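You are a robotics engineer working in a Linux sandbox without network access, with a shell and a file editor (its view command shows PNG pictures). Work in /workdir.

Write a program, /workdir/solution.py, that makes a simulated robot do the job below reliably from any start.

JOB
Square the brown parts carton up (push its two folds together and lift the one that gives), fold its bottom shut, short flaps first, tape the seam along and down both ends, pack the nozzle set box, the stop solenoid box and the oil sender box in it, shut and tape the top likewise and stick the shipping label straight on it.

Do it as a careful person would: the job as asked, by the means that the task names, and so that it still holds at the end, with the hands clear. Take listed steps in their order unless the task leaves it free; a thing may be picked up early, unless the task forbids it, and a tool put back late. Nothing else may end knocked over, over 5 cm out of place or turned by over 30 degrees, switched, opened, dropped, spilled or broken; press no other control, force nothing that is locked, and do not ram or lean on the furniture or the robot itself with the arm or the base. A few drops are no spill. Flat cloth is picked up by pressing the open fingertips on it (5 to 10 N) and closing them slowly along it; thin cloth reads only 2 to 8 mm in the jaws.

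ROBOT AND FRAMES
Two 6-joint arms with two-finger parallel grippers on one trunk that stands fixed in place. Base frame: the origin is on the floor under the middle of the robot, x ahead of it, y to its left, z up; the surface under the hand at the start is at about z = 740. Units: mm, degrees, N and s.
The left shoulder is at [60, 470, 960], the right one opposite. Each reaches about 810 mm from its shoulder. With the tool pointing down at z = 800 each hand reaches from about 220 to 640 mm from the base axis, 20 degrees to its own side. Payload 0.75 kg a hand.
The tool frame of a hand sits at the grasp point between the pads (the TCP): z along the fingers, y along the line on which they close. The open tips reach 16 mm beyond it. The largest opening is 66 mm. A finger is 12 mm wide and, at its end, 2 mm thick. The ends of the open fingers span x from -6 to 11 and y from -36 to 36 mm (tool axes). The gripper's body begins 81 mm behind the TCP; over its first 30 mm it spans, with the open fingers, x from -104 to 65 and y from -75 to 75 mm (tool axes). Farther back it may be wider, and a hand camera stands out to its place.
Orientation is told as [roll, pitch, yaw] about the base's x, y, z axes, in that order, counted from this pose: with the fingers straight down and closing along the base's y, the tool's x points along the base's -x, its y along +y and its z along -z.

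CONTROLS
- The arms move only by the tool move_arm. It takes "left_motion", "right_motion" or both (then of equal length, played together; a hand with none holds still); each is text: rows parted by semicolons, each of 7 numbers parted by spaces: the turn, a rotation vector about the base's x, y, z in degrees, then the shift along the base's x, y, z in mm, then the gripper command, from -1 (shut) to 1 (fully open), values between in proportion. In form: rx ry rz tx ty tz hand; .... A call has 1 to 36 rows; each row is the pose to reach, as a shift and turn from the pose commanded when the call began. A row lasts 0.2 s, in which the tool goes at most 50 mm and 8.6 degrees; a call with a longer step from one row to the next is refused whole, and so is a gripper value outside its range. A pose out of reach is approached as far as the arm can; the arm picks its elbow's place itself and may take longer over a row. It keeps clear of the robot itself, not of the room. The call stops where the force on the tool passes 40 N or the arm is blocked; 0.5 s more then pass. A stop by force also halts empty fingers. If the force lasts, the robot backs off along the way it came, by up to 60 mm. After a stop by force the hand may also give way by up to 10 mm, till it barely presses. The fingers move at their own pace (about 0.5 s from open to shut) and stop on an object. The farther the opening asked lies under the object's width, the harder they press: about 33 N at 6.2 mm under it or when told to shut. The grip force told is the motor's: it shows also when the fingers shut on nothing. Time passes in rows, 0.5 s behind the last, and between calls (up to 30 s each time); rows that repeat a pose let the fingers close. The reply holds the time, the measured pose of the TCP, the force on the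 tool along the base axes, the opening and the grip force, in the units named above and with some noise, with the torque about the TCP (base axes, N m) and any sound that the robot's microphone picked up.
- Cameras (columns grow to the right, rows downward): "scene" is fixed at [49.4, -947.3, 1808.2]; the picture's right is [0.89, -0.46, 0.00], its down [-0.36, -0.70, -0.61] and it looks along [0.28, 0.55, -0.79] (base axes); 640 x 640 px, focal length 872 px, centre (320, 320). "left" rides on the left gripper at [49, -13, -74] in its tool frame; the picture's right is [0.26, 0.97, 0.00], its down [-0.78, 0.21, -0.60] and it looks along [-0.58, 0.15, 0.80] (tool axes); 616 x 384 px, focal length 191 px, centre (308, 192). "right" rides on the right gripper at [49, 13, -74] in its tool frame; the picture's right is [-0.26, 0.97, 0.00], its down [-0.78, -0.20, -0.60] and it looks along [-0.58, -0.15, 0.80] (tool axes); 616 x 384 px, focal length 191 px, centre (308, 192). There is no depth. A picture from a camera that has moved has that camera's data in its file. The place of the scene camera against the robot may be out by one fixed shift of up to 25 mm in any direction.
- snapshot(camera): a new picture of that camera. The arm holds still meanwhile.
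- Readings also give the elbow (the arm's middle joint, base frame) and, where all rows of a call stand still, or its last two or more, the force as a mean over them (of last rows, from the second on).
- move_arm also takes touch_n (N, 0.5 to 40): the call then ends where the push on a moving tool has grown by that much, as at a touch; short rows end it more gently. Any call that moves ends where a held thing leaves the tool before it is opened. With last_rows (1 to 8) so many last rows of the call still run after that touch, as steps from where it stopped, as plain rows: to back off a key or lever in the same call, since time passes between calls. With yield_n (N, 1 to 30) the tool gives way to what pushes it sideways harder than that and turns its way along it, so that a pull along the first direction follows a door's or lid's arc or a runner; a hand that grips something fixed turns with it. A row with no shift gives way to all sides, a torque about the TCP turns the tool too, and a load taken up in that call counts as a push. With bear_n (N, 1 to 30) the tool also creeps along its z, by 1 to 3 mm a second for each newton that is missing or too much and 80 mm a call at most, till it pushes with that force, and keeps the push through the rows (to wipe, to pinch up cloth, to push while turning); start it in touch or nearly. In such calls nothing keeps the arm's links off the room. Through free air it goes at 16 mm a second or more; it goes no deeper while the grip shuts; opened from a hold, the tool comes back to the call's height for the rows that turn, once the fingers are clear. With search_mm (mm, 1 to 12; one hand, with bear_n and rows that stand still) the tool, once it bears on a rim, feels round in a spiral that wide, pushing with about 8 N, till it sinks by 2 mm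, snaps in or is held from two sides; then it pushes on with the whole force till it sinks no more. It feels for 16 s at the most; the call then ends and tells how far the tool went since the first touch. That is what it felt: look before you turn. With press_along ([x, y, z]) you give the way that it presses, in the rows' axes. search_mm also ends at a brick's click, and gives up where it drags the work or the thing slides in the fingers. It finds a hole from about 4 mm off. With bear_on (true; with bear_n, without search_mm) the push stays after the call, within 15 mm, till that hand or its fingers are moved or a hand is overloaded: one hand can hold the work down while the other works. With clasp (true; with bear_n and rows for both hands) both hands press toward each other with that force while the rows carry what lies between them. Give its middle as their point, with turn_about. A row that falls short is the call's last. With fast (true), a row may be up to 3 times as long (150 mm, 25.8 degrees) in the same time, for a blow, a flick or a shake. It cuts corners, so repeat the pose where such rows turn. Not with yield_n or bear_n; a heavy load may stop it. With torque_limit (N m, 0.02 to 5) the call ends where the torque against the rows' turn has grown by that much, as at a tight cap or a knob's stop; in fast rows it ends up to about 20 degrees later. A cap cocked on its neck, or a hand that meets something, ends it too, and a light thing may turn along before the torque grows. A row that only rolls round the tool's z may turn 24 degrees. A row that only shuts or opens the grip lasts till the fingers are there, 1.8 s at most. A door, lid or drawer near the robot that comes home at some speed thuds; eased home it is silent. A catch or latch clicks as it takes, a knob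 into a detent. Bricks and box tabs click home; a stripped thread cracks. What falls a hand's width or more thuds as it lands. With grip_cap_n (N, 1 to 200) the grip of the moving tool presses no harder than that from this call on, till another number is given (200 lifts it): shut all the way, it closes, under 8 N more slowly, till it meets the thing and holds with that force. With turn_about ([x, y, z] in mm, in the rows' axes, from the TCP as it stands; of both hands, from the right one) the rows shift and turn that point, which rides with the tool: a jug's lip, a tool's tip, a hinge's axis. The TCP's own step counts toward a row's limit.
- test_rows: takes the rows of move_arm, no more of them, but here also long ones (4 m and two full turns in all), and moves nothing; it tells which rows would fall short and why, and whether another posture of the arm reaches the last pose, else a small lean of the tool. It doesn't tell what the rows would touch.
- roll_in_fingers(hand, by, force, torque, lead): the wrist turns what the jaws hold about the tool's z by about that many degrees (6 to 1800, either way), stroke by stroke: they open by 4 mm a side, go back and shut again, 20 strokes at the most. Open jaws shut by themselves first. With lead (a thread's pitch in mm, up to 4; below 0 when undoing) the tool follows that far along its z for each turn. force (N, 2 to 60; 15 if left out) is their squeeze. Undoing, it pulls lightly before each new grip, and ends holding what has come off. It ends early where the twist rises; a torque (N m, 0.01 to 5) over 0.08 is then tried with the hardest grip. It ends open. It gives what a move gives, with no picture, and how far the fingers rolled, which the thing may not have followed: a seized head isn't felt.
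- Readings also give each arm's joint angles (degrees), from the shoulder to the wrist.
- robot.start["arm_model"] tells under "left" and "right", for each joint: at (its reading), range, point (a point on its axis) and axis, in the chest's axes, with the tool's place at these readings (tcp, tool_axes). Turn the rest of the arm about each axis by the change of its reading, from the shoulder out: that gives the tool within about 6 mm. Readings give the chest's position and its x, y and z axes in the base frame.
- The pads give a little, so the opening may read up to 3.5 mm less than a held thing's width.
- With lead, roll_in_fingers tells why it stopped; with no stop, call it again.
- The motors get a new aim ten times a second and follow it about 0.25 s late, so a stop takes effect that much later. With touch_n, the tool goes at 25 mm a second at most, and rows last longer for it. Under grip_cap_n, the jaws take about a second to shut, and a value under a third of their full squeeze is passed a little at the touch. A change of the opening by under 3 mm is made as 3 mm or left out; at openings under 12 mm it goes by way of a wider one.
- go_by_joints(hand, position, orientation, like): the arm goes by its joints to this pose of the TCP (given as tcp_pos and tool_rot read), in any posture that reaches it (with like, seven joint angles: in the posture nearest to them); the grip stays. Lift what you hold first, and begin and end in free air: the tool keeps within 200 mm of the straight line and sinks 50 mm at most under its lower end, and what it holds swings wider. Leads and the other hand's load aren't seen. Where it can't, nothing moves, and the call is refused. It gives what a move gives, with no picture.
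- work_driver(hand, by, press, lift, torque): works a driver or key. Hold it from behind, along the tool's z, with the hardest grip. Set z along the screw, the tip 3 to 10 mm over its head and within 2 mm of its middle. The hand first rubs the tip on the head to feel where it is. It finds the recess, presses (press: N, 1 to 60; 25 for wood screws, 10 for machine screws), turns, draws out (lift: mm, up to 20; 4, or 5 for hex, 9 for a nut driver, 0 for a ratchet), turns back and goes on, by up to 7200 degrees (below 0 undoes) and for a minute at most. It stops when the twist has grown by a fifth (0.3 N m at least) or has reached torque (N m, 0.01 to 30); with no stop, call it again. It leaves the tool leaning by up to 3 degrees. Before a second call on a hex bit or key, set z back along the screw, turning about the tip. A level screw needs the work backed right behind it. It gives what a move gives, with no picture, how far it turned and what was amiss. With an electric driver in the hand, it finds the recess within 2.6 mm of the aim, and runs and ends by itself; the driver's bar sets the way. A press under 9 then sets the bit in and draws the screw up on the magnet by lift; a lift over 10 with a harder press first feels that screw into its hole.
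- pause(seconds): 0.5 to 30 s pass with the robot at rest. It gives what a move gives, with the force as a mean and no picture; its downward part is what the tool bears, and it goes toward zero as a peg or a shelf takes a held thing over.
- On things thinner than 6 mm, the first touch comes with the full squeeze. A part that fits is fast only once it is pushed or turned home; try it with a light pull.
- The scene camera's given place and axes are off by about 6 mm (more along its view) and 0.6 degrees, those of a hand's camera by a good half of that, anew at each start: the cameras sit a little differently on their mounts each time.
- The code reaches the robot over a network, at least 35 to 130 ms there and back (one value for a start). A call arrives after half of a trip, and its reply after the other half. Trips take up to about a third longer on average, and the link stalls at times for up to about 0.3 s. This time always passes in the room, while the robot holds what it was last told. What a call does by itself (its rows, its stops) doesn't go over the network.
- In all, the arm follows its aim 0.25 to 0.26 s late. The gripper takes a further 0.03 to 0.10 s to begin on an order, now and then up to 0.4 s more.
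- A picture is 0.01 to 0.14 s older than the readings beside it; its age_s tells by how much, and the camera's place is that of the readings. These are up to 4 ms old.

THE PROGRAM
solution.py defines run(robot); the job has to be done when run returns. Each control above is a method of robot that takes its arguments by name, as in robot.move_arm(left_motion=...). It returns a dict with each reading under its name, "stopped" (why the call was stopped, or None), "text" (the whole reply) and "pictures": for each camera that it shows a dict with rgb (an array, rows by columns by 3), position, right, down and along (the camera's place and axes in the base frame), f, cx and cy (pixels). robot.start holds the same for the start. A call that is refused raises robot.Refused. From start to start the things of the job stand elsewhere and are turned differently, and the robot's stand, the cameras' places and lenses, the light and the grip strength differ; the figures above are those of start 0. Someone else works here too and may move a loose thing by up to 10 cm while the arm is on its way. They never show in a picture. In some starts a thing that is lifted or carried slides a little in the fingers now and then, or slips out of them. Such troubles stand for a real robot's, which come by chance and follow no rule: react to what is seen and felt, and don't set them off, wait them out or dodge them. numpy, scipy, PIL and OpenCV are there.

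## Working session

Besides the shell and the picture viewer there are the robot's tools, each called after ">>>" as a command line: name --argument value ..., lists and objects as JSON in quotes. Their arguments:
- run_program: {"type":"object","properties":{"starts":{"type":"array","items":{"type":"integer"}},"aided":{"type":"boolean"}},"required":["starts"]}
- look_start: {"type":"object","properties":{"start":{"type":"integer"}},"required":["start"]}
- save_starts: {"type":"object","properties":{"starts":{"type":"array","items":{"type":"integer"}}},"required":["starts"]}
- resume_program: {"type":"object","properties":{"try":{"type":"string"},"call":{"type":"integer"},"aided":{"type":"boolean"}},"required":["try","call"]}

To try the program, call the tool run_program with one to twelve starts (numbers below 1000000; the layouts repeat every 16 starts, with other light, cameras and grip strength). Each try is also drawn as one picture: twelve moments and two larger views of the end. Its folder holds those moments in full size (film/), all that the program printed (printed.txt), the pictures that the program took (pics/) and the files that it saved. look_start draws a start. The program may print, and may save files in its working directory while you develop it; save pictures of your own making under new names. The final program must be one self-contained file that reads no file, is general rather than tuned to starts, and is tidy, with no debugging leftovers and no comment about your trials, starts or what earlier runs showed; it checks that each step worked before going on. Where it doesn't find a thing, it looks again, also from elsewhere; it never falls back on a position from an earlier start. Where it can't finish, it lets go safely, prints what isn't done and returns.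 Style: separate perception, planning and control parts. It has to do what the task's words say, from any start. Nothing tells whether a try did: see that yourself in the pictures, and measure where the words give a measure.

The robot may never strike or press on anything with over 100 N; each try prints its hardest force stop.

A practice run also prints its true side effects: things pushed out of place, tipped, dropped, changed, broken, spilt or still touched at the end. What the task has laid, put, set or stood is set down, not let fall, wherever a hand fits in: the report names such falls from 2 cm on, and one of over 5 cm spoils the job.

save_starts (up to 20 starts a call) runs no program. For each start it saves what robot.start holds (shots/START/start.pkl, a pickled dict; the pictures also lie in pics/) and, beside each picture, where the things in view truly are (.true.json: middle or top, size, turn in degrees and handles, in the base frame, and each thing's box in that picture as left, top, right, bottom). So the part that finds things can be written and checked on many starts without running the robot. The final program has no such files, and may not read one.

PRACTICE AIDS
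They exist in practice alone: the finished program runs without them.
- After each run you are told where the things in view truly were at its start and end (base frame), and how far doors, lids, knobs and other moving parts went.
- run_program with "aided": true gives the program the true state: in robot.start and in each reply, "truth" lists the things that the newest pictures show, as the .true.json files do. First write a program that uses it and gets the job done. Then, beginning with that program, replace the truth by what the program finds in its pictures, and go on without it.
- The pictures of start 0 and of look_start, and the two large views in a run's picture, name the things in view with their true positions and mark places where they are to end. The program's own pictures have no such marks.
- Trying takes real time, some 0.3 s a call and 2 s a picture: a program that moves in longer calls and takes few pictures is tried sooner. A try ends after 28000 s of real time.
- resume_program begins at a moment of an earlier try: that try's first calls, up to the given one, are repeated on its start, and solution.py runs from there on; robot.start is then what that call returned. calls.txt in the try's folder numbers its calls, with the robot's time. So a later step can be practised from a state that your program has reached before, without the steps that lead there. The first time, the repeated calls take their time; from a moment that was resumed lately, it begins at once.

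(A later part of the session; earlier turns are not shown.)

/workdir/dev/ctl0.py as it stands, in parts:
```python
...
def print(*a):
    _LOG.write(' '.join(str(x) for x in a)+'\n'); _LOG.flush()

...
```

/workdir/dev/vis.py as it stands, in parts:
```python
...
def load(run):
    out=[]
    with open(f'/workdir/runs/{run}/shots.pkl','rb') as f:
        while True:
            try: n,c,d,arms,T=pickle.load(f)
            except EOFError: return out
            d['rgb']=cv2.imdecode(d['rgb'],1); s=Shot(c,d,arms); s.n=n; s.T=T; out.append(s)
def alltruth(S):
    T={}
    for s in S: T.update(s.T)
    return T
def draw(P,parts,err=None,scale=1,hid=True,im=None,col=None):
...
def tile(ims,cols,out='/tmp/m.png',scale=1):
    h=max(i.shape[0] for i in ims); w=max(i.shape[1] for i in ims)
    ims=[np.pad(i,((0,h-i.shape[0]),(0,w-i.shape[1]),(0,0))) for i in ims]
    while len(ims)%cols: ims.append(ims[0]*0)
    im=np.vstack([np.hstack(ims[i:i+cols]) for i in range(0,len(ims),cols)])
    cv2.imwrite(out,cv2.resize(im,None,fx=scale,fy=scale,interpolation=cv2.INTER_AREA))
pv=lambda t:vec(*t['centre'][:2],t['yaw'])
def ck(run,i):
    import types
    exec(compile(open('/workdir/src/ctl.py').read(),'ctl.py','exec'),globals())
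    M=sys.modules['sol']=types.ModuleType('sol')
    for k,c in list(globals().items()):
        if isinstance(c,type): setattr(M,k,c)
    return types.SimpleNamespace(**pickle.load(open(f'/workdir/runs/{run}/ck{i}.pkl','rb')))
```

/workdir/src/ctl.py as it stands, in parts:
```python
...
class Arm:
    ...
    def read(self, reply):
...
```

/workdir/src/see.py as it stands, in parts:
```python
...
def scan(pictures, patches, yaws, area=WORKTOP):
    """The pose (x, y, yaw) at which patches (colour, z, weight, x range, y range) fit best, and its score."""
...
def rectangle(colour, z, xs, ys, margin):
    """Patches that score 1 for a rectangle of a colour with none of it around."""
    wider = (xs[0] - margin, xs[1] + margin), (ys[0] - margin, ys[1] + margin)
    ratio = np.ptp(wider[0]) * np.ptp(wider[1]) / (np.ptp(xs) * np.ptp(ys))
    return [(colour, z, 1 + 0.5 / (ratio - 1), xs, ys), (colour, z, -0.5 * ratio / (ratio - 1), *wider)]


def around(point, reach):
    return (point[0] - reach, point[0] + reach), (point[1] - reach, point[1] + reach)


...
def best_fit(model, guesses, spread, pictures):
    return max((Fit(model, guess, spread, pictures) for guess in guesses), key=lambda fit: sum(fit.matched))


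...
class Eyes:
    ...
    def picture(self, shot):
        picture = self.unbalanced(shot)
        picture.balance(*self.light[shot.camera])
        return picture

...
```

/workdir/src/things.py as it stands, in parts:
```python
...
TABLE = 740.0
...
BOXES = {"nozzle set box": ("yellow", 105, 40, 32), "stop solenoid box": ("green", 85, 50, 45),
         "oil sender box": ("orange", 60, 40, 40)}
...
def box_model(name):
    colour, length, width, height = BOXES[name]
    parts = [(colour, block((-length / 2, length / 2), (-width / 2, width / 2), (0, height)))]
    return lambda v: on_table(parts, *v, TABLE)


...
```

```bash
cd /workdir && cat src/things.py; sed -n 329,452p src/job.py; cat dev/vis.py
```

```text
# ======================================================================================
# Shapes. A solid is convex and given by its corners; a model maps parameters to (colour, solid) pairs.
# ======================================================================================

TABLE = 740.0
HALF_LENGTH, HALF_WIDTH, HALF_HEIGHT, HALF_CARD, FLAP = 102.0, 71.75, 50.5, 1.75, 71.5
UPRIGHT_TOP = TABLE + 2 * (HALF_HEIGHT + HALF_CARD)
UPTURNED_TOP = UPRIGHT_TOP + FLAP - HALF_CARD
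CARTON, GUN, LABEL = "carton", "tape gun", "label"
BOXES = {"nozzle set box": ("yellow", 105, 40, 32), "stop solenoid box": ("green", 85, 50, 45),
         "oil sender box": ("orange", 60, 40, 40)}
GUN_LEVEL, GUN_ROLLER, GUN_ROLL, GUN_GRIP = 769.0, vec(141.5, -52, 0), vec(37, 7, 0), vec(-40, -17.5, 0)
GUN_HANDLE_WIDTH = 24.0
LABEL_LEVEL, LABEL_HALF_LENGTH, LABEL_HALF_WIDTH, LABEL_GRIP = 815.0, 50.0, 31.0, vec(-43, 11, 0)


def block(xs, ys, zs):
    return np.array([(x, y, z) for x in xs for y in ys for z in zs], float)


def rod(a, b, radius, sides=8):
    axis = unit(b - a)
    across = unit(np.cross(axis, X if abs(axis[0]) < 0.8 else Y))
    angles = np.linspace(0, 2 * np.pi, sides, endpoint=False)[:, None]
    ring = radius * (np.cos(angles) * across + np.sin(angles) * np.cross(axis, across))
    return np.vstack([a + ring, b + ring])


def placed(solid, origin, R):
    return origin + solid @ R.T


def on_table(parts, x, y, yaw, z=0.0):
    R = turn(Z, yaw)
    return [(colour, placed(solid, vec(x, y, z), R)) for colour, solid in parts]


def filled(solids):
    """Points spread through convex solids."""
    clouds = []
    for solid in solids:
        a, b = np.triu_indices(len(solid), 1)
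        clouds += [solid] + [solid[a] + share * (solid[b] - solid[a]) for share in (0.25, 0.5, 0.75)]
    points = np.vstack(clouds)
    return points[np.unique(np.round(points / 8), axis=0, return_index=True)[1]]


def finger_wedges(opening):
    """The pointed ends of the fingers, in the tool's axes from the point between the fingertips."""
    wedge = np.vstack([block((-2.3, 8.4), (0, 2), (-0.4,)), block((-11.4, 26.7), (0, 19.3), (-70,))]) + Y * opening / 2
    return [wedge, wedge * (1, -1, 1)]


def finger_solids(opening):
    finger = np.vstack([block((-5, 11), (-1, 4), (1,)), block((-14, 23), (-1, 28), (-48,)),
                        block((-18, 26), (-1, 42), (-80,))]) + Y * opening / 2
    return [finger, finger * (1, -1, 1)]


HAND_BODY = [block((-35, 25), (-75, 75), (-135, -97)), block((0, 70), (-28, 28), (-150, -92)),
             block((-122, -30), (-25, 25), (-170, -118)), rod(vec(0, 0, -130), vec(0, 0, -230), 42)]


def arm_solids(hand, p, R, opening):
    q = inverse_kinematics(hand, p, R)
    swivel = turn(Z, MIRROR[hand] * q[0]) @ turn(Y, q[1])
    elbow = SHOULDER[hand] + swivel @ vec(sin(ELBOW_BEND), 0, cos(ELBOW_BEND)) * UPPER_ARM
    links = [rod(SHOULDER[hand] - 130 * Z, SHOULDER[hand] + 30 * Z, 75), rod(SHOULDER[hand], elbow, 50),
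             rod(elbow - 45 * swivel[:, 1], elbow + 45 * swivel[:, 1], 65), rod(elbow, p - WRIST_TO_TIP * R[:, 2], 45)]
    return links + [placed(solid, p, R) for solid in HAND_BODY + finger_solids(opening)]


def box_model(name):
    colour, length, width, height = BOXES[name]
    parts = [(colour, block((-length / 2, length / 2), (-width / 2, width / 2), (0, height)))]
    return lambda v: on_table(parts, *v, TABLE)


GUN_PARTS = [("blue", block((-153, -23), (-30, -5), (-15, 15))),
             ("card", rod(GUN_ROLL - 24 * Z, GUN_ROLL + 24 * Z, 54.5, 20)),
             ("card", np.array([(x, y, z) for x, y in ((85, 31), (84, 30), (130, -57)) for z in (-24, 24)], float))]

GUN_PLATE = np.array([(x, y, z) for x, y in ((-39, -34), (142, -52), (147, -45), (70, 26), (-39, 22)) for z in (-29, -26)], float)


def gun_model(v):
    return on_table(GUN_PARTS, *v, GUN_LEVEL)


def gun_in_hand(slip):
    """The gun's origin and axes in the tool's frame. It hangs with its handle against the camera's stalk."""
    axes = from_rotvec(slip[3:]) @ (turn(Y, -38) @ TOOL_DOWN).T
    return slip[:3] - axes @ GUN_GRIP - TIP * Z, axes


def held_gun_model(slip):
    return [(colour, placed(solid, *gun_in_hand(slip))) for colour, solid in GUN_PARTS + [(None, GUN_PLATE)]]


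LABEL_SHEET = block((-LABEL_HALF_LENGTH, LABEL_HALF_LENGTH), (-LABEL_HALF_WIDTH, LABEL_HALF_WIDTH), (0,))


def label_model(level):
    """From the label's middle; x points away from its free end."""
    return lambda v: on_table([("white", LABEL_SHEET)], *v, level)


def held_label_model(level, tilt):
    """Pinched at its free end by tilted fingers; v[3] is how far the other end droops."""
    def model(v):
        ribs = [[((2 * share - 1) * LABEL_HALF_LENGTH, y, (y - LABEL_GRIP[1]) * sin(tilt) - v[3] * share ** 1.5)
                 for y in (-LABEL_HALF_WIDTH, LABEL_HALF_WIDTH)] for share in np.linspace(0, 1, 4)]
        return on_table([("white", np.vstack(strip)) for strip in zip(ribs, ribs[1:])], *v[:3], level)
    return model


FLAT_SOLIDS = [block((-99, 241), (-50, 50), (1, 9)), block((-97, 39), (-118.5, 118.5), (5, 9)),
               block((43, 239), (-122, 122), (8, 11)), block((-97, 99), (-122, 122), (0, 3.5))]


def flat_carton(v):
    """From the middle of the wall that lies underneath; x runs from the fold that stays to the one that lifts."""
    return on_table([("card", solid) for solid in FLAT_SOLIDS], *v, TABLE)


def carton_solids(upper, lower, corner=90.0):
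    """Walls and flaps about the carton's middle, z along the tube. Flaps go by their side: +x, -x, +y, -y."""
    slant = vec(cos(corner), sin(corner), 0)
    sides = [(X * HALF_LENGTH, slant, HALF_WIDTH, HALF_HEIGHT - 3.5), (slant * HALF_WIDTH, -X, HALF_LENGTH, HALF_HEIGHT)]
    solids = []
    for i, (middle, along, half, crease) in enumerate(sides):
        for j, sign in enumerate((1, -1)):
            outward = sign * np.cross(along, Z)
            wall = block((-half, half), (-HALF_CARD, HALF_CARD), (-crease, crease))
            solids.append(placed(wall, sign * middle, np.column_stack([along, outward, Z])))
            for up, angle in ((Z, upper[2 * i + j]), (-Z, lower[2 * i + j])):
                flap = block((3 - half, half - 3), (-HALF_CARD, HALF_CARD), (0, FLAP))
                axes = [along, outward * cos(angle) + up * sin(angle), up * cos(angle) - outward * sin(angle)]
                solids.append(placed(flap, sign * middle + up * crease, np.column_stack(axes)))
    return solids


OPEN, SHUT = (0, 0, 0, 0), (90, 90, 90, 90)


def lying_carton(v):
    """Placed like the flat carton, and opened to the angle v[3]."""
    middle = vec(HALF_WIDTH * cos(v[3]), 0, HALF_CARD + HALF_WIDTH * sin(v[3]))
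    solids = [placed(solid, middle, turn(X, 90)) for solid in carton_solids(OPEN, OPEN, v[3])]
    return on_table([("card", solid) for solid in solids], *v[:3], TABLE)


def standing_carton(top):
    """Parameters: the place, the heading of the long side and the angles of the four upper flaps."""
    lower = SHUT if top == UPRIGHT_TOP else OPEN
    return lambda v: on_table([("card", solid) for solid in carton_solids(v[3:7], lower)], *v[:3],
                              top - HALF_HEIGHT - HALF_CARD)


def tipped_carton(v):
    """On an end wall, with the shut bottom towards its x."""
    solids = [solid @ turn(Y, -90).T for solid in carton_solids(OPEN, SHUT)]
    return on_table([("card", solid) for solid in solids], *v, TABLE + HALF_LENGTH + HALF_CARD)


def overbend(worker, carton, angle):
    """Leans the opening carton well past square, since card springs back."""
    move = worker.rig.move
    move(right=[fold_lifter(carton, a, -1, 3) for a in np.linspace(angle, 92, 7)[1:]], step=8)
    move(right=[fold_lifter(carton, 92, -1, 1, 3), top_presser(carton, 92, 7)], swing=3, dwell=1)
    move(left=[fold_stop(carton, -114, 25), fold_stop(carton, -170, worker.clear_level - TABLE)], free=True)
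    move(right=[top_presser(carton, a, 7) for a in (100, 112, 124, 132, 137)], step=8, dwell=15)
    move(right=[top_presser(carton, *step) for step in ((128, 3), (114, 0), (102, -6), (96, -50))], step=8, free=True)


def see_tube(worker, *places):
    """Finds the carton as it lies on the table, however far it is open."""
    guesses = [vec(*place[:3], angle) for place in places for angle in (3, 30, 60, 90)]
    worker.tube = worker.look((*places[0][:2], TABLE + 70), lambda pictures: find_tube(pictures, guesses))
    if worker.tube is None:
        worker.tube = vec(*worker.locate(CARTON), 0)
    worker.poses[CARTON] = worker.tube[:3]


def square_carton(worker):
    for attempt in attempts("the carton doesn't open", 9):
        angle = 0 if worker.tube is None else worker.tube[3]
        if angle < 12:
            slide_flat_carton(worker)
        carton = on_bench(worker.poses[CARTON])
        with worker.careful():
            if angle < 12:
                crack_open(worker, carton, FOLD_LEVEL + (0, 1.5, -1.5)[attempt % 3])
            else:
                take_fold(worker, carton, angle)
            overbend(worker, carton, 36 if angle < 12 else angle)
        see_tube(worker, worker.poses[CARTON])
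        if worker.tube[3] > 85:
            return


# ======================================================================================
# The job: turning the carton
# ======================================================================================

def stand_upturned(worker):
    """Takes the lying carton by its upper wall and stands it on its top flaps."""
    move, goal, worker.top = worker.rig.move, worker.taping_place, UPTURNED_TOP
    for _ in attempts("the carton doesn't stand bottom up"):
        tube = on_bench(worker.tube)
        with worker.careful():
            worker.hop(right=tube_grip(tube, -25, 80, 38))
            move(right=[tube_grip(tube, -20, 15, 28), tube_grip(tube, -8, 5, 24)], free=True)
            move(right=[tube_grip(tube, 50, -6, 22), tube_grip(tube, 80, -3, 12), tube_grip(tube, 82)], step=15, free=True)
            worker.rig.settle(right=tube_grip(tube, 82))
            move(right=(None, None, 0), dwell=4)
            worker.put_down = functools.partial(worker.lower, "right")
            move(right=upturning_way(tube, goal), step=22, swing=6, free=True)
            move(right=wall_grip(goal, -6), step=5, dwell=1)
            move(right=wall_grip(goal, -2, 36), dwell=2)
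            worker.put_down = None
            move(right=wall_grip(goal, 110, 36), step=25, free=True)
        if worker.sees_standing(UPTURNED_TOP, [vec(*goal, *OPEN)]):
            return
        see_tube(worker, worker.tube)


def see_tipped(worker, guess):
    worker.tipped = worker.look((*guess[:2], TABLE + 100), lambda pictures: find_tipped_carton(pictures, guess))
    return worker.tipped is not None


def tip_over(worker):
    """Clasps the carton by its sides and turns it on to an end, with its open top towards the robot."""
    for _ in attempts("the carton doesn't tip over"):
        bench = on_bench(worker.standing)
        both = functools.partial(worker.both, clasper, bench)
        with worker.careful():
            worker.hop(**{hand: clasper(bench, hand, -58, 230, 105, 0) for hand in HANDS})
            both((-58, 140, 92, 0), free=True)
            worker.rig.settle(**{hand: clasper(bench, hand, -58, 140, 86, 0) for hand in HANDS})
            both((-58, 140, 69, 0), step=4)
            worker.put_down = functools.partial(worker.lower, *HANDS)
            both((-58, 165, 69, 0), step=10)
            both(*((-58 + 73 * k, 165 + 60 * sin(180 * k) + 18 * k, 69, 90 * k) for k in np.linspace(0, 1, 13)[1:]), swing=8)
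            both((15, 157, 69, 90), step=4)
            worker.put_down = None
            both((15, 160, 92, 90), step=8, free=True)
            both((15, 300, 120, 90), free=True)
        if see_tipped(worker, vec(*bench.at(-3, 0)[:2], bench.yaw)):
            return
        worker.see_carton()


def stand_upright(worker):
    """Takes the tipped carton by its upper wall and stands it on its bottom."""
    move, goal = worker.rig.move, worker.packing_place
    for _ in attempts("the carton doesn't stand on its bottom"):
        bench = on_bench(worker.tipped)
        with worker.careful():
            worker.hop(right=end_grip(bench, -40, 55, 30, 50))
            move(right=end_grip(bench, -22, 0, 10, 50), free=True)
            move(right=[end_grip(bench, 20, 0, 5, 50), end_grip(bench, 70, 0, 0, 50)], step=15, free=True)
            worker.rig.settle(right=end_grip(bench, 82, 0, 0, 50))
            move(right=(None, None, 0), dwell=4)
            worker.put_down = functools.partial(worker.lower, "right")
            move(right=righting_way(bench, goal), step=20, swing=5, free=True)
            move(right=upright_grip(goal, -3), step=5, dwell=1)
            move(right=upright_grip(goal, -1, 32), dwell=2)
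            worker.put_down = None
            move(right=upright_grip(goal, 125, 32), step=25, free=True)
        if worker.sees_standing(UPRIGHT_TOP, [vec(*goal, *OPEN)]):
            return
        if not see_tipped(worker, worker.tipped):
            raise Unfinished("the carton has fallen over")


# ======================================================================================
# The job: folding the flaps
# ======================================================================================

def fold_ends(worker):
    """Pushes both short flaps in and creases them against their walls; by those, draws the carton to its place."""
    gap = 29 if worker.top == UPRIGHT_TOP else 0
    pinch = 3 + 0.9 * gap, -30, gap
    for attempt in attempts("the short flaps don't stay folded", 4):
        mouth, goal = worker.mouth, on_bench(worker.taping_place, worker.top)
import pickle,json,glob,sys,time,os
for _n in ('geo','things','see','plan'): exec(compile(open('/workdir/src/%s.py'%_n).read(),_n+'.py','exec'))
np.set_printoptions(precision=1,suppress=True,linewidth=170)
def load(run):
    out=[]
    with open(f'/workdir/runs/{run}/shots.pkl','rb') as f:
        while True:
            try: n,c,d,arms,T=pickle.load(f)
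            except EOFError: return out
            d['rgb']=cv2.imdecode(d['rgb'],1); s=Shot(c,d,arms); s.n=n; s.T=T; out.append(s)
def alltruth(S):
    T={}
    for s in S: T.update(s.T)
    return T
def draw(P,parts,err=None,scale=1,hid=True,im=None,col=None):
    if im is None:
        im=cv2.resize(P.rgb[:,:,::-1].clip(0,255).astype(np.uint8),None,fx=scale,fy=scale,interpolation=cv2.INTER_CUBIC)
        if hid:
            cs,_=cv2.findContours(P.hidden,cv2.RETR_LIST,cv2.CHAIN_APPROX_SIMPLE); cv2.drawContours(im,[(c*scale).astype(np.int32) for c in cs],-1,(255,0,255),1)
    if parts:
        a,b,bl,pts,nr,cols=outline_samples(P,parts,err,3)
        for c in set(cols):
            k=cols==c; off,seen=edge_offsets(P,c,pts[k],nr[k],3)
            for p,o,s in zip(pts[k],off,seen):
                if np.abs(p).max()<3000: cv2.circle(im,tuple(pixel((p+.5)*scale-.5).tolist()),10,col or ((0,255,0) if abs(o)<2.5 else (0,0,255) if s else (255,128,0)),-1,cv2.LINE_AA,4)
    return im
def tile(ims,cols,out='/tmp/m.png',scale=1):
    h=max(i.shape[0] for i in ims); w=max(i.shape[1] for i in ims)
    ims=[np.pad(i,((0,h-i.shape[0]),(0,w-i.shape[1]),(0,0))) for i in ims]
    while len(ims)%cols: ims.append(ims[0]*0)
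    im=np.vstack([np.hstack(ims[i:i+cols]) for i in range(0,len(ims),cols)])
    cv2.imwrite(out,cv2.resize(im,None,fx=scale,fy=scale,interpolation=cv2.INTER_AREA))
pv=lambda t:vec(*t['centre'][:2],t['yaw'])
def ck(run,i):
    import types
    exec(compile(open('/workdir/src/ctl.py').read(),'ctl.py','exec'),globals())
    M=sys.modules['sol']=types.ModuleType('sol')
    for k,c in list(globals().items()):
        if isinstance(c,type): setattr(M,k,c)
    return types.SimpleNamespace(**pickle.load(open(f'/workdir/runs/{run}/ck{i}.pkl','rb')))
```

```bash
cd /workdir && cat > /tmp/a.py <<'EOF'
exec(open('/workdir/dev/vis.py').read())
for run,k,name in (('110_start7',0,'oil sender box'),('110_start10',9,'stop solenoid box'),('110_start11',10,'oil sender box'),('110_start12',8,'nozzle set box')):
    S=load(run); w=ck(run,k); T=alltruth(S)
    print(run,len(S),[ (s.n,s.camera) for s in S[-52:-40]], pv(T[name]), w.poses[name])
    # the last locate: 9 pictures, then 3 overviews of 14
    first=S[-51:-42]
    P=[w.eyes.picture(s) for s in first]
    tr=pv(T[name])
    ims=[]
    for p in P:
        im=draw(p,box_model(name)(tr),scale=1)
        ims.append(im[:384,:616] if p.size[0]==384 else cv2.resize(im,(384,384)))
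    tile(ims,3,'/tmp/m_%s.png'%run)
    for n in (3,6,9):
        colour, length, width, height = BOXES[name]
        patches = rectangle(colour, TABLE + height / 2, (-length / 2, length / 2), (-width / 2, width / 2), 25)
        pose,score=scan(P[:n],patches,range(0,180,15),around(tr,180))
        f=best_fit(box_model(name), [pose + (0, 0, d) for d in (0, 45, 90, -45)], (30, 30, 45), P[:n])
        print(n,pose,round(score,2),f.values,round(f.agreement,2),f.sigma,f.seen,f.matched)
EOF
python3 /tmp/a.py
```

```text
Traceback (most recent call last):
  File "/tmp/a.py", line 4, in <module>
    print(run,len(S),[ (s.n,s.camera) for s in S[-52:-40]], pv(T[name]), w.poses[name])
                                                                         ~~~~~~~^^^^^^
KeyError: 'oil sender box'
```

```bash
cd /workdir && ls runs/110_start7 runs/110_start10 | head -50; cat src/dev.py; cat src/ctl.py
```

```text
runs/110_start10:
calls.txt
ck0.pkl
ck1.pkl
ck10.pkl
ck2.pkl
ck3.pkl
ck4.pkl
ck5.pkl
ck6.pkl
ck7.pkl
ck8.pkl
ck9.pkl
film
film.png
log.txt
pics
printed.txt
shots.pkl
solution.py

runs/110_start7:
calls.txt
ck0.pkl
ck1.pkl
film
film.png
log.txt
pics
printed.txt
shots.pkl
solution.py


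# ---- dev only
import pickle, time
np.set_printoptions(precision=1,suppress=True,linewidth=150)
_LOG=open('log.txt','w')
def log(*a):
    _LOG.write(' '.join(str(x) for x in a)+'\n'); _LOG.flush()
def fm(v,k=0): return ','.join('%.*f'%(k,x) for x in v)
_N=[0]; TRUTH={}; _SHOTS=open('shots.pkl','wb')
_send0=Rig.send
def _send(s,rows,options):
    ok=_send0(s,rows,options); _N[0]+=1
    if not ok: log('  STOP#%d'%_N[0],str(s.reply['stopped'])[:70],[l[:160] for l in s.reply['text'].split('\n') if 'out of reach' in l])
    snd=[l for l in s.reply['text'].split('\n') if 'sound' in l.lower() or 'heard' in l.lower()]
    if snd: log('  SND#%d'%_N[0],snd)
    return ok
Rig.send=_send
_aim0=Arm.aim; _W={}
def _aim(s,pose):
    c=_aim0(s,pose); q=s.goal_joints-s.offsets; sl=reach_left(s.name,*pose)
    if (sl<6 or (q<JOINT_RANGE[:,0]+1).any() or (q>JOINT_RANGE[:,1]-1).any()) and _W.get(s.name)!=_N[0]:
        _W[s.name]=_N[0]; log('  IKWARN#%d'%_N[0],s.name,q.round(),round(sl))
    return c
Arm.aim=_aim
def _shoot(s,*cams):
    arms={n:(a.joints-a.offsets,a.width) for n,a in s.arms.items()}; out=[]
    for c in cams:
        rep=s.robot.snapshot(camera=c); _N[0]+=1; d=rep['pictures'][c]; out.append(Shot(c,d,arms))
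        T={t['name'].replace('brown parts ',''):t for t in rep.get('truth',[])}
        for t in T.values(): t['n']=_N[0]
        TRUTH.update(T)
        pickle.dump((_N[0],c,{**d,'rgb':cv2.imencode('.png',d['rgb'])[1]},arms,T),_SHOTS); _SHOTS.flush()
    return out
Rig.shoot=_shoot
def show(r,tag='',hands='lr'):
    o='#%d %s'%(_N[0],tag)
    for a in r.arms.values():
        if a.name[0] in hands: o+=' |%s p%s e%s F%s w%.0f'%(a.name[0],fm(a.p),fm(-a.lag()),fm(a.force),a.width)
    log(o)
def truth(r,cam='scene'):
    if cam: r.shoot(cam)
    return {k:t for k,t in TRUTH.items() if t['n']>=_N[0]-(0 if cam else 2)}
def state(r,cam='scene',watch=('carton',)):
    T=truth(r,cam); o=[]
    for n,t in T.items():
        if 'now' in t and ('flap' in n and abs(t['now'])>2 or 'left wall' in n): o.append('%s=%.0f'%(''.join(w[0] for w in n.split()[1:]),t['now']))
    for n in watch:
        if n in T: o.append('%s(%d,%d,%d)y%dt%d'%(n.split()[-1].upper(),*T[n]['centre'],T[n]['yaw'],T[n]['tilt']))
    log('    ',' '.join(sorted(o))); return T

def dbg(s,tag='',cam='scene'):
    show(s.rig,tag); state(s.rig,cam)
def _wrap(cls,name,after=None,res=True):
    f=getattr(cls,name) if cls else globals()[name]
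    def g(*a,**k):
        r=f(*a,**k)
        log('#%d'%_N[0],name,*[x.split()[0] if isinstance(x,str) else '%s/%d/%d/%d/%d'%(x[0][0],*x[1:]) for x in a if isinstance(x,(str,Hold))],*([fm(r) if isinstance(r,(np.ndarray,LabelHold)) else r] if res else []),after(r,*a) if after else ''); return r
    setattr(cls,name,g) if cls else globals().__setitem__(name,g)
TN={CARTON:'carton',GUN:'blue tape gun',LABEL:'shipping label'}
def perr(name,p):
    t=TRUTH.get(TN.get(name,name))
    if t is None or p is None: return ''
    return 'err %s,%.0f'%(fm(p[:2]-t['centre'][:2]),wrap(p[2]-t['yaw']-90*(name==LABEL),180))+(' tilt%d'%t['tilt'] if name in BOXES and t['tilt']>3 else '')
import sys, types, traceback
_M=sys.modules['sol']=types.ModuleType('sol')
for _k,_c in list(globals().items()):
    if isinstance(_c,type) and _c.__module__==__name__: _c.__module__='sol'; setattr(_M,_k,_c)
def true_carton(s):
    if not TRUTH: return ''
    n=max(t['n'] for t in TRUTH.values()); T={k:t for k,t in TRUTH.items() if t['n']>=n-2}
    W={k.split()[1]:vec(*t['centre']) for k,t in T.items() if k.endswith('wall')}
    if 'carton' in T: W['front']=vec(*T['carton']['centre'])
    o=''
    if 'front' in W and 'back' in W: o='%s,%.0f'%(fm(((W['front']+W['back'])/2)[:2]),wrap(heading(W['front']-W['back'])+90,180))
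    elif 'left' in W and 'right' in W: o='%s,%.0f'%(fm(((W['left']+W['right'])/2)[:2]),wrap(heading(W['left']-W['right']),180))
    side='bottom' if s.top>900 or s.standing is None else 'top'
    return 'true '+o+' '+' '.join(sorted('%s%.0f'%(k.split()[1][0] if 'flap' in k else 'w',t['now']) for k,t in T.items() if side+' flap' in k or k.endswith('left wall')))
def boxes(s):
    m=s.mouth; return ' '.join('%s(%s)y%dt%d'%(n[:4],fm(m.local(vec(*TRUTH[n]['centre']))),wrap(TRUTH[n]['yaw']-m.yaw-90,180),TRUTH[n]['tilt']) for n in BOXES if n in TRUTH and TRUTH[n]['n']>_N[0]-4 and norm(m.local(vec(*TRUTH[n]['centre']))[:2])<120)
def label_truth(s):
    t=TRUTH.get('shipping label'); m=s.mouth
    return 'true %s y%.0f t%d'%(fm(m.local(vec(*t['centre']))),wrap(t['yaw']+90-m.yaw,180),t['tilt']) if t else ''
def roll_dbg(s,gun,step):
    m=s.mouth; a=s.right; T=truth(s.rig); g=T.get('blue tape gun'); o=''
    if g and 'handles' in g:
        c=m.local(vec(*g['centre'])); d=m.local(vec(*g['handles'][0]))-c
        lean=math.degrees(math.atan2(d[0],d[2]))+10.66; side=math.degrees(math.asin(d[1]/94.6))
        G=turn(X,-side)@np.column_stack([-Z,X,-Y])@turn(Z,-lean); o='true %s lean %.0f side %.0f'%(fm(c+G@GUN_ROLLER),lean,side)
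    log('#%d'%_N[0],' roll',fm(step),'read',fm(m.local(a.p+a.R@gun.roller)),o,'F',fm(a.force@m.R),'C',fm(m.local(vec(*T['carton']['centre']))) if 'carton' in T else '')
def _mishap(s,text):
    Exception.__init__(s,text); log('  MISHAP#%d'%_N[0],text,'<',*['%s:%d'%(f.name,f.lineno) for f in traceback.extract_stack()[:-1] if f.name not in ('move','follow','send','g','_send','<lambda>')][-2:])
Mishap.__init__=_mishap
_wrap(Worker,'locate',lambda r,s,n:perr(n,r)); _wrap(Worker,'glance',lambda r,s,n,*h:perr(n,r))
_wrap(Worker,'sees_standing',lambda r,s,*a:(fm(s.standing) if r else 'NOT SEEN')+' '+true_carton(s),False)
_wrap(None,'see_tube',lambda r,s,*a:fm(s.tube)+' '+true_carton(s),False)
_wrap(None,'see_tipped',lambda r,s,*a:fm(s.tipped) if r else 'NOT SEEN',False)
_wrap(None,'plan_carry',lambda r,*a:'%s to %s'%(fm(a[1]),fm(r[1])),False)
_wrap(None,'take_box',lambda r,s,n,h:'w%.0f'%s.rig.arms[h.hand].width,False)
_wrap(None,'find_held_gun'); _wrap(None,'is_taped'); _wrap(None,'is_packed',lambda r,s,n:boxes(s)); _wrap(None,'label_hold')
_wrap(None,'aim_label',lambda r,s,h:fm(r-label_place(s.mouth))+' '+label_truth(s),False); _wrap(None,'find_stuck_label',lambda r,p,place,t:fm(r-place) if r is not None else None,False)
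_press0=Rig.press
def _press(s,hand,pose,way,lag,most=25.0):
    d=_press0(s,hand,pose,way,lag,most)
    if lag>=10: log('#%d'%_N[0],'press',hand[0],'lag%d depth%.0f F%.0f'%(lag,d,-s.arms[hand].force@way))
    return d
Rig.press=_press
class Stop(Exception): pass
def trace(w,cams=('scene',),info=None,n=999):
    """snapshot and log after every call, in the mouth's frame"""
    send=Rig.send; left=[n]
    def g(s,rows,options):
        try: return send(s,rows,options)
        finally:
            m=w.mouth if w.standing is not None else Frame((0,0,0),0); k=_N[0]; s.shoot(*cams)
            fn=[f for f in traceback.extract_stack() if f.name not in ('move','follow','send','g','_send','_press','press','travel','settle','both','roll','hop','rise')][-1]
            log('#%d'%k,fn.name[:8],*['%s p%s e%s F%s w%.0f'%(h[0],fm(m.local(a.p)),fm(-a.lag()@m.R),fm(a.force@m.R),a.width) for h,a in s.arms.items() if h in rows],info(w) if info else true_carton(w))
            left[0]-=1
            if left[0]<=0: Rig.send=send; raise Unfinished('trace over')
    Rig.send=g
def gun_truth(w):
    g=TRUTH.get('blue tape gun'); m=w.mouth
    if not g or 'handles' not in g or g['n']<_N[0]-1: return ''
    c=m.local(vec(*g['centre'])); d=m.local(vec(*g['handles'][0]))-c
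    lean=math.degrees(math.atan2(d[0],d[2]))+10.66; side=math.degrees(math.asin(d[1]/94.6))
    G=turn(X,-side)@np.column_stack([-Z,X,-Y])@turn(Z,-lean); return 'roller %s l%.0f s%.0f'%(fm(c+G@GUN_ROLLER),lean,side)
def drive(robot,resume=None,last=99,hook=None,only=None):
    w=Worker(robot); first=0
    if resume:
        run,first=resume; d=pickle.load(open('/workdir/runs/%s/ck%d.pkl'%(run,first),'rb'))
        _N[0]=d.pop('_N'); w.__dict__.update(d); w.rig.robot=robot; w.rig.reply=robot.start
    if hook: hook(w)
    steps=STEPS
    if only: steps=(steps*3)[:first]+[(f.__name__,f) for f in only]
    for i in range(first,len(steps)+1):
        w.put_down=None; w.rig.robot=None; rep=w.rig.reply; w.rig.reply=None
        pickle.dump({**w.__dict__,'_N':_N[0]},open('ck%d.pkl'%i,'wb')); w.rig.robot=robot; w.rig.reply=rep
        log('== ck%d @%d t=%s'%(i,_N[0],rep.get('t')),getattr(steps[i][1],'__name__','pack') if i<len(steps) else 'END')
        if i>last or i==len(steps): break
        try: steps[i][1](w)
        except (Unfinished,Mishap) as e: log('UNFINISHED',e); break
        except Exception: log(traceback.format_exc()[-900:]); break
        if i==0: log('#',*[n[:3]+' '+fm(p)+' '+perr(n,p)+' |' for n,p in w.poses.items()],fm(w.taping_place),fm(w.packing_place))
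        if i==15: log('#',label_truth(w))
        if i==16: w.hop()
    return w


# ======================================================================================
# Control
# ======================================================================================

ROWS_PER_CALL, ROW_SHIFT, ROW_TURN = 36, 49.0, 8.4


class Mishap(Exception):
    """Something has gone wrong that another try may put right."""


def between(a, b, share):
    """The pose that lies a share of the way from pose a to pose b."""
    return a[0] + (b[0] - a[0]) * share, from_rotvec(rotvec(b[1] @ a[1].T) * share) @ a[1]


def steps_needed(a, b, shift, angle):
    return max(1, math.ceil(norm(b[0] - a[0]) / shift), math.ceil(norm(rotvec(b[1] @ a[1].T)) / angle))


class Arm:
    """One arm: what it reads, where it is meant to be, and the command that brings it there."""

    def __init__(self, name, reply):
        self.name, self.offsets = name, np.zeros(6)
        self.read(reply)
        self.opening = min(FULL_OPENING, self.width)
        self.lead = vec(0, 0.1, 0.1, 0, 0, 0)
        self.rebase()

    def read(self, reply):
        R = from_rpy(reply[self.name + "_tool_rot"])
        self.told = vec(*reply[self.name + "_tcp_pos"]) + TIP * R[:, 2], R
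        self.force = vec(*reply[self.name + "_ft_force"])
        self.width = reply[self.name + "_gripper_width"]
        angles = reply[self.name + "_joint angles"]
        self.joints = nearest_joints(self.name, *self.told, vec(*angles[:2], *angles[3:])) + self.offsets
        self.p, self.R = forward_kinematics(self.name, self.joints)

    def correct(self, offsets):
        """From now on, poses are true ones: the joints stand by `offsets` off their readings."""
        self.joints, self.offsets = self.joints + offsets - self.offsets, offsets
        self.p, self.R = forward_kinematics(self.name, self.joints)
        self.rebase()

    def command_for(self, q, lead):
        sag, trail = joint_give(q)
        return forward_kinematics(self.name, q - self.offsets - sag + trail * lead)

    def rebase(self):
        """In free air: takes the pose as read for the goal, and infers the command from it."""
        self.goal, self.goal_joints = (self.p, self.R), self.joints
        self.command = self.command_for(self.joints, self.lead)

    def halted(self):
        """After a stop the robot commands the pose at which it stands."""
        sag, trail = joint_give(self.joints)
        self.lead = np.clip(sag / trail, -1, 1)
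        self.goal, self.goal_joints = (self.p, self.R), self.joints
        self.command = self.told

    def aim(self, pose):
        """The command for the next goal: each joint is led by as much as friction holds it back."""
        q = nearest_joints(self.name, *pose, self.goal_joints)
        self.lead = np.clip(self.lead + (q - self.goal_joints) / 0.12, -1, 1)
        self.goal, self.goal_joints = pose, q
        return self.command_for(q, self.lead)

    def lag(self):
        return self.goal[0] - self.p


class Rig:
    """Both arms and the cameras. A waypoint is (position, orientation, opening); None keeps a part."""

    def __init__(self, robot):
        self.robot, self.reply = robot, robot.start
        self.arms = {name: Arm(name, robot.start) for name in HANDS}
        self.left, self.right = self.arms["left"], self.arms["right"]

    def take(self, reply):
        self.reply = reply
        for arm in self.arms.values():
            arm.read(reply)

    def heard(self, sound):
        return re.search(rf"heard:.*\b{sound}\b", self.reply["text"]) is not None

    def shoot(self, *cameras):
        arms = {name: (arm.joints - arm.offsets, arm.width) for name, arm in self.arms.items()}
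        return [Shot(camera, self.robot.snapshot(camera=camera)["pictures"][camera], arms) for camera in cameras]

    def move(self, left=None, right=None, step=40.0, swing=7.0, dwell=0, free=False, **options):
        """Straight moves through waypoints, `step` mm and `swing` degrees a row. False if cut short."""
        routes = {name: route if isinstance(route, list) else [route]
                  for name, route in (("left", left), ("right", right)) if route is not None}
        last = {name: (*self.arms[name].goal, self.arms[name].opening) for name in routes}
        paths = {name: [] for name in routes}
        for i in range(max(map(len, routes.values()))):
            ends = {}
            for name, route in routes.items():
                given = (*route[min(i, len(route) - 1)], None, None)
                ends[name] = tuple(old if new is None else new for new, old in zip(given, last[name]))
            n = max(steps_needed(last[name], ends[name], step, swing) for name in routes)
            for name, end in ends.items():
                paths[name] += [(*between(last[name], end, k / n), end[2]) for k in range(1, n + 1)]
            last = ends
        return self.follow({name: path + path[-1:] * dwell for name, path in paths.items()}, free, **options)

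    def travel(self, left=None, right=None):
        """A move through free air in which every joint turns evenly."""
        ends = {name: end for name, end in (("left", left), ("right", right)) if end is not None}
        lines, n = {}, 1
        for name, end in ends.items():
            first = self.arms[name].goal_joints
            lines[name] = first, easy_joints(name, end[0], end[1]) - first
            poses = [forward_kinematics(name, first + lines[name][1] * k / 12) for k in range(13)]
            n = max(n, *(steps_needed(a, b, 44 / 12, 7.6 / 12) for a, b in zip(poses, poses[1:])))
        return self.follow({name: [(*forward_kinematics(name, first + change * k / n), ends[name][2])
                                   for k in range(1, n + 1)] for name, (first, change) in lines.items()}, True)

    def settle(self, tolerance=1.5, **poses):
        """In free air: corrects until the hands read the given poses."""
        for _ in range(4):
            if all(norm(self.arms[name].p - pose[0]) < tolerance for name, pose in poses.items()):
                return
            self.move(free=True, **poses)

    def press(self, hand, pose, way, lag, most=25.0):
        """Moves through a pose and on along a way till the hand trails by `lag`. Gives how far on that was."""
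        depth = lag
        while self.move(step=4, dwell=1, **{hand: (pose[0] + depth * way, *pose[1:])}) and depth < most:
            missing = lag - self.arms[hand].lag() @ way
            if missing < 1.5:
                break
            depth += min(missing, lag)
        return depth

    def follow(self, paths, free, **options):
        """Plays rows of poses. Only a stop for something that left the fingers is passed over."""
        while any(paths.values()):
            rows, owners = {name: [] for name in paths}, []
            last = {name: self.arms[name].command for name in paths}
            for i in range(len(next(iter(paths.values())))):
                aims = {name: self.arms[name].aim(path[i][:2]) for name, path in paths.items()}
                n = max(steps_needed(last[name], aims[name], ROW_SHIFT, ROW_TURN) for name in paths)
                for name, aim in aims.items():
                    rows[name] += [(*between(last[name], aim, k / n), paths[name][i][2]) for k in range(1, n + 1)]
                last, owners = aims, owners + [i] * n
            played = len(owners)
            for first in range(0, len(owners), ROWS_PER_CALL):
                if not self.send({name: part[first:first + ROWS_PER_CALL] for name, part in rows.items()}, options):
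                    slip = re.search(r"row (\d+).*left the tool", self.reply["stopped"] or "")
                    if not slip:
                        return False
                    played = min(played, first + int(slip[1]))
                    break
            paths = {name: path[owners[played - 1] + 1:] for name, path in paths.items()}
        if free:
            for name in paths:
                self.arms[name].rebase()
        return True

    def send(self, rows, options):
        motions = {}
        for name, part in rows.items():
            p0, R0 = self.arms[name].command
            motions[name + "_motion"] = ";".join(
                " ".join("%.3f" % v for v in (*rotvec(R @ R0.T), *(p - p0 - TIP * (R - R0)[:, 2]),
                                              2 * opening / FULL_OPENING - 1)) for p, R, opening in part)
        self.take(self.robot.move_arm(**motions, **options))
        stop = self.reply["stopped"]
        done = not stop and "out of reach" not in self.reply["text"]
        for name, part in rows.items():
            arm = self.arms[name]
            arm.command, arm.opening = part[-1][:2], part[-1][2]
            if not done:
                arm.halted()
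        if stop and "left the tool" not in stop and "touch_n" not in options:
            raise Mishap("a hand has run into something")
        return done
```

```bash
cd /workdir && sed -i "s/('110_start7',0,/('110_start7',1,/; s/('110_start10',9,/('110_start10',10,/; s/('110_start11',10,/('110_start11',11,/; s/('110_start12',8,/('110_start12',9,/" /tmp/a.py && python3 /tmp/a.py
```

```text
110_start7 72 [(41, 'scene'), (52, 'left'), (53, 'right'), (54, 'scene'), (56, 'left'), (57, 'right'), (58, 'scene'), (60, 'left'), (61, 'right'), (62, 'scene'), (65, 'left'), (66, 'right')] [ 579.  354. -135.] [453.1 105.1  49.8]
3 [587. 366. 135.] 0.33 [580.2 354.8 226.4] 0.43 [1.9 3.4 5.2] [24, 18, 22] [24, 0, 6]
6 [587. 366. 135.] 0.36 [580.2 355.9 225.3] 0.49 [1.3 1.8 3.1] [24, 18, 22, 24, 19, 31] [24, 0, 8, 24, 0, 14]
9 [587. 366. 135.] 0.37 [580.3 355.2 225.9] 0.47 [1.2 1.8 2.9] [24, 18, 22, 24, 19, 30, 22, 18, 0] [24, 0, 6, 24, 0, 9, 20, 2, 0]
110_start10 143 [(322, 'scene'), (324, 'left'), (325, 'right'), (326, 'scene'), (328, 'left'), (329, 'right'), (330, 'scene'), (332, 'left'), (333, 'right'), (334, 'scene'), (336, 'left'), (337, 'right')] [ 401.  208. -179.] [401.9 211.    0.5]
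3 [413. 180.   0.] 0.27 [399.9 208.2   1. ] 0.32 [2.6 3.4 3. ] [32, 33, 30] [31, 1, 0]
6 [381. 204. 105.] 0.27 [400.  209.3 180.1] 0.36 [1.8 2.1 2.1] [32, 33, 29, 32, 33, 29] [30, 1, 0, 32, 7, 0]
9 [397. 220.   0.] 0.26 [399.9 209.2   0.7] 0.33 [1.5 1.9 1.8] [32, 33, 30, 32, 33, 30, 27, 29, 25] [30, 0, 0, 32, 7, 0, 22, 0, 0]
110_start11 151 [(344, 'scene'), (346, 'left'), (347, 'right'), (348, 'scene'), (350, 'left'), (351, 'right'), (352, 'scene'), (354, 'left'), (355, 'right'), (356, 'scene'), (358, 'left'), (359, 'right')] [ 401.  187. -180.] [401.2 186.7   0.3]
3 [409. 163.   0.] 0.42 [401.1 183.   -0.1] 0.45 [2.8 3.7 5.7] [24, 24, 0] [24, 0, 0]
6 [401. 183.  30.] 0.32 [400.6 185.2  -0.6] 0.41 [1.9 2.  3.4] [24, 24, 0, 23, 25, 27] [24, 0, 0, 23, 0, 5]
9 [401. 191.  30.] 0.3 [400.7 185.1  -0. ] 0.39 [1.5 1.7 2.7] [24, 24, 0, 23, 26, 28, 21, 21, 28] [24, 0, 0, 23, 0, 5, 20, 0, 5]
110_start12 130 [(280, 'scene'), (282, 'left'), (283, 'right'), (284, 'scene'), (286, 'left'), (287, 'right'), (288, 'scene'), (290, 'left'), (291, 'right'), (292, 'scene'), (294, 'left'), (295, 'right')] [339. 210.  90.] [341.8 206.1  89.2]
3 [347. 226.  90.] 0.36 [342.  204.4  89.4] 0.42 [2.2 2.7 1.8] [29, 29, 26] [29, 8, 0]
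6 [343. 214.  90.] 0.45 [342.5 206.3  89.3] 0.53 [1.5 1.7 1.2] [29, 29, 26, 33, 32, 26] [29, 9, 0, 32, 25, 0]
9 [343. 214.  90.] 0.45 [342.5 205.5  89.6] 0.51 [1.3 1.6 1. ] [29, 29, 26, 33, 32, 26, 23, 23, 7] [29, 8, 0, 33, 25, 0, 23, 0, 0]
```

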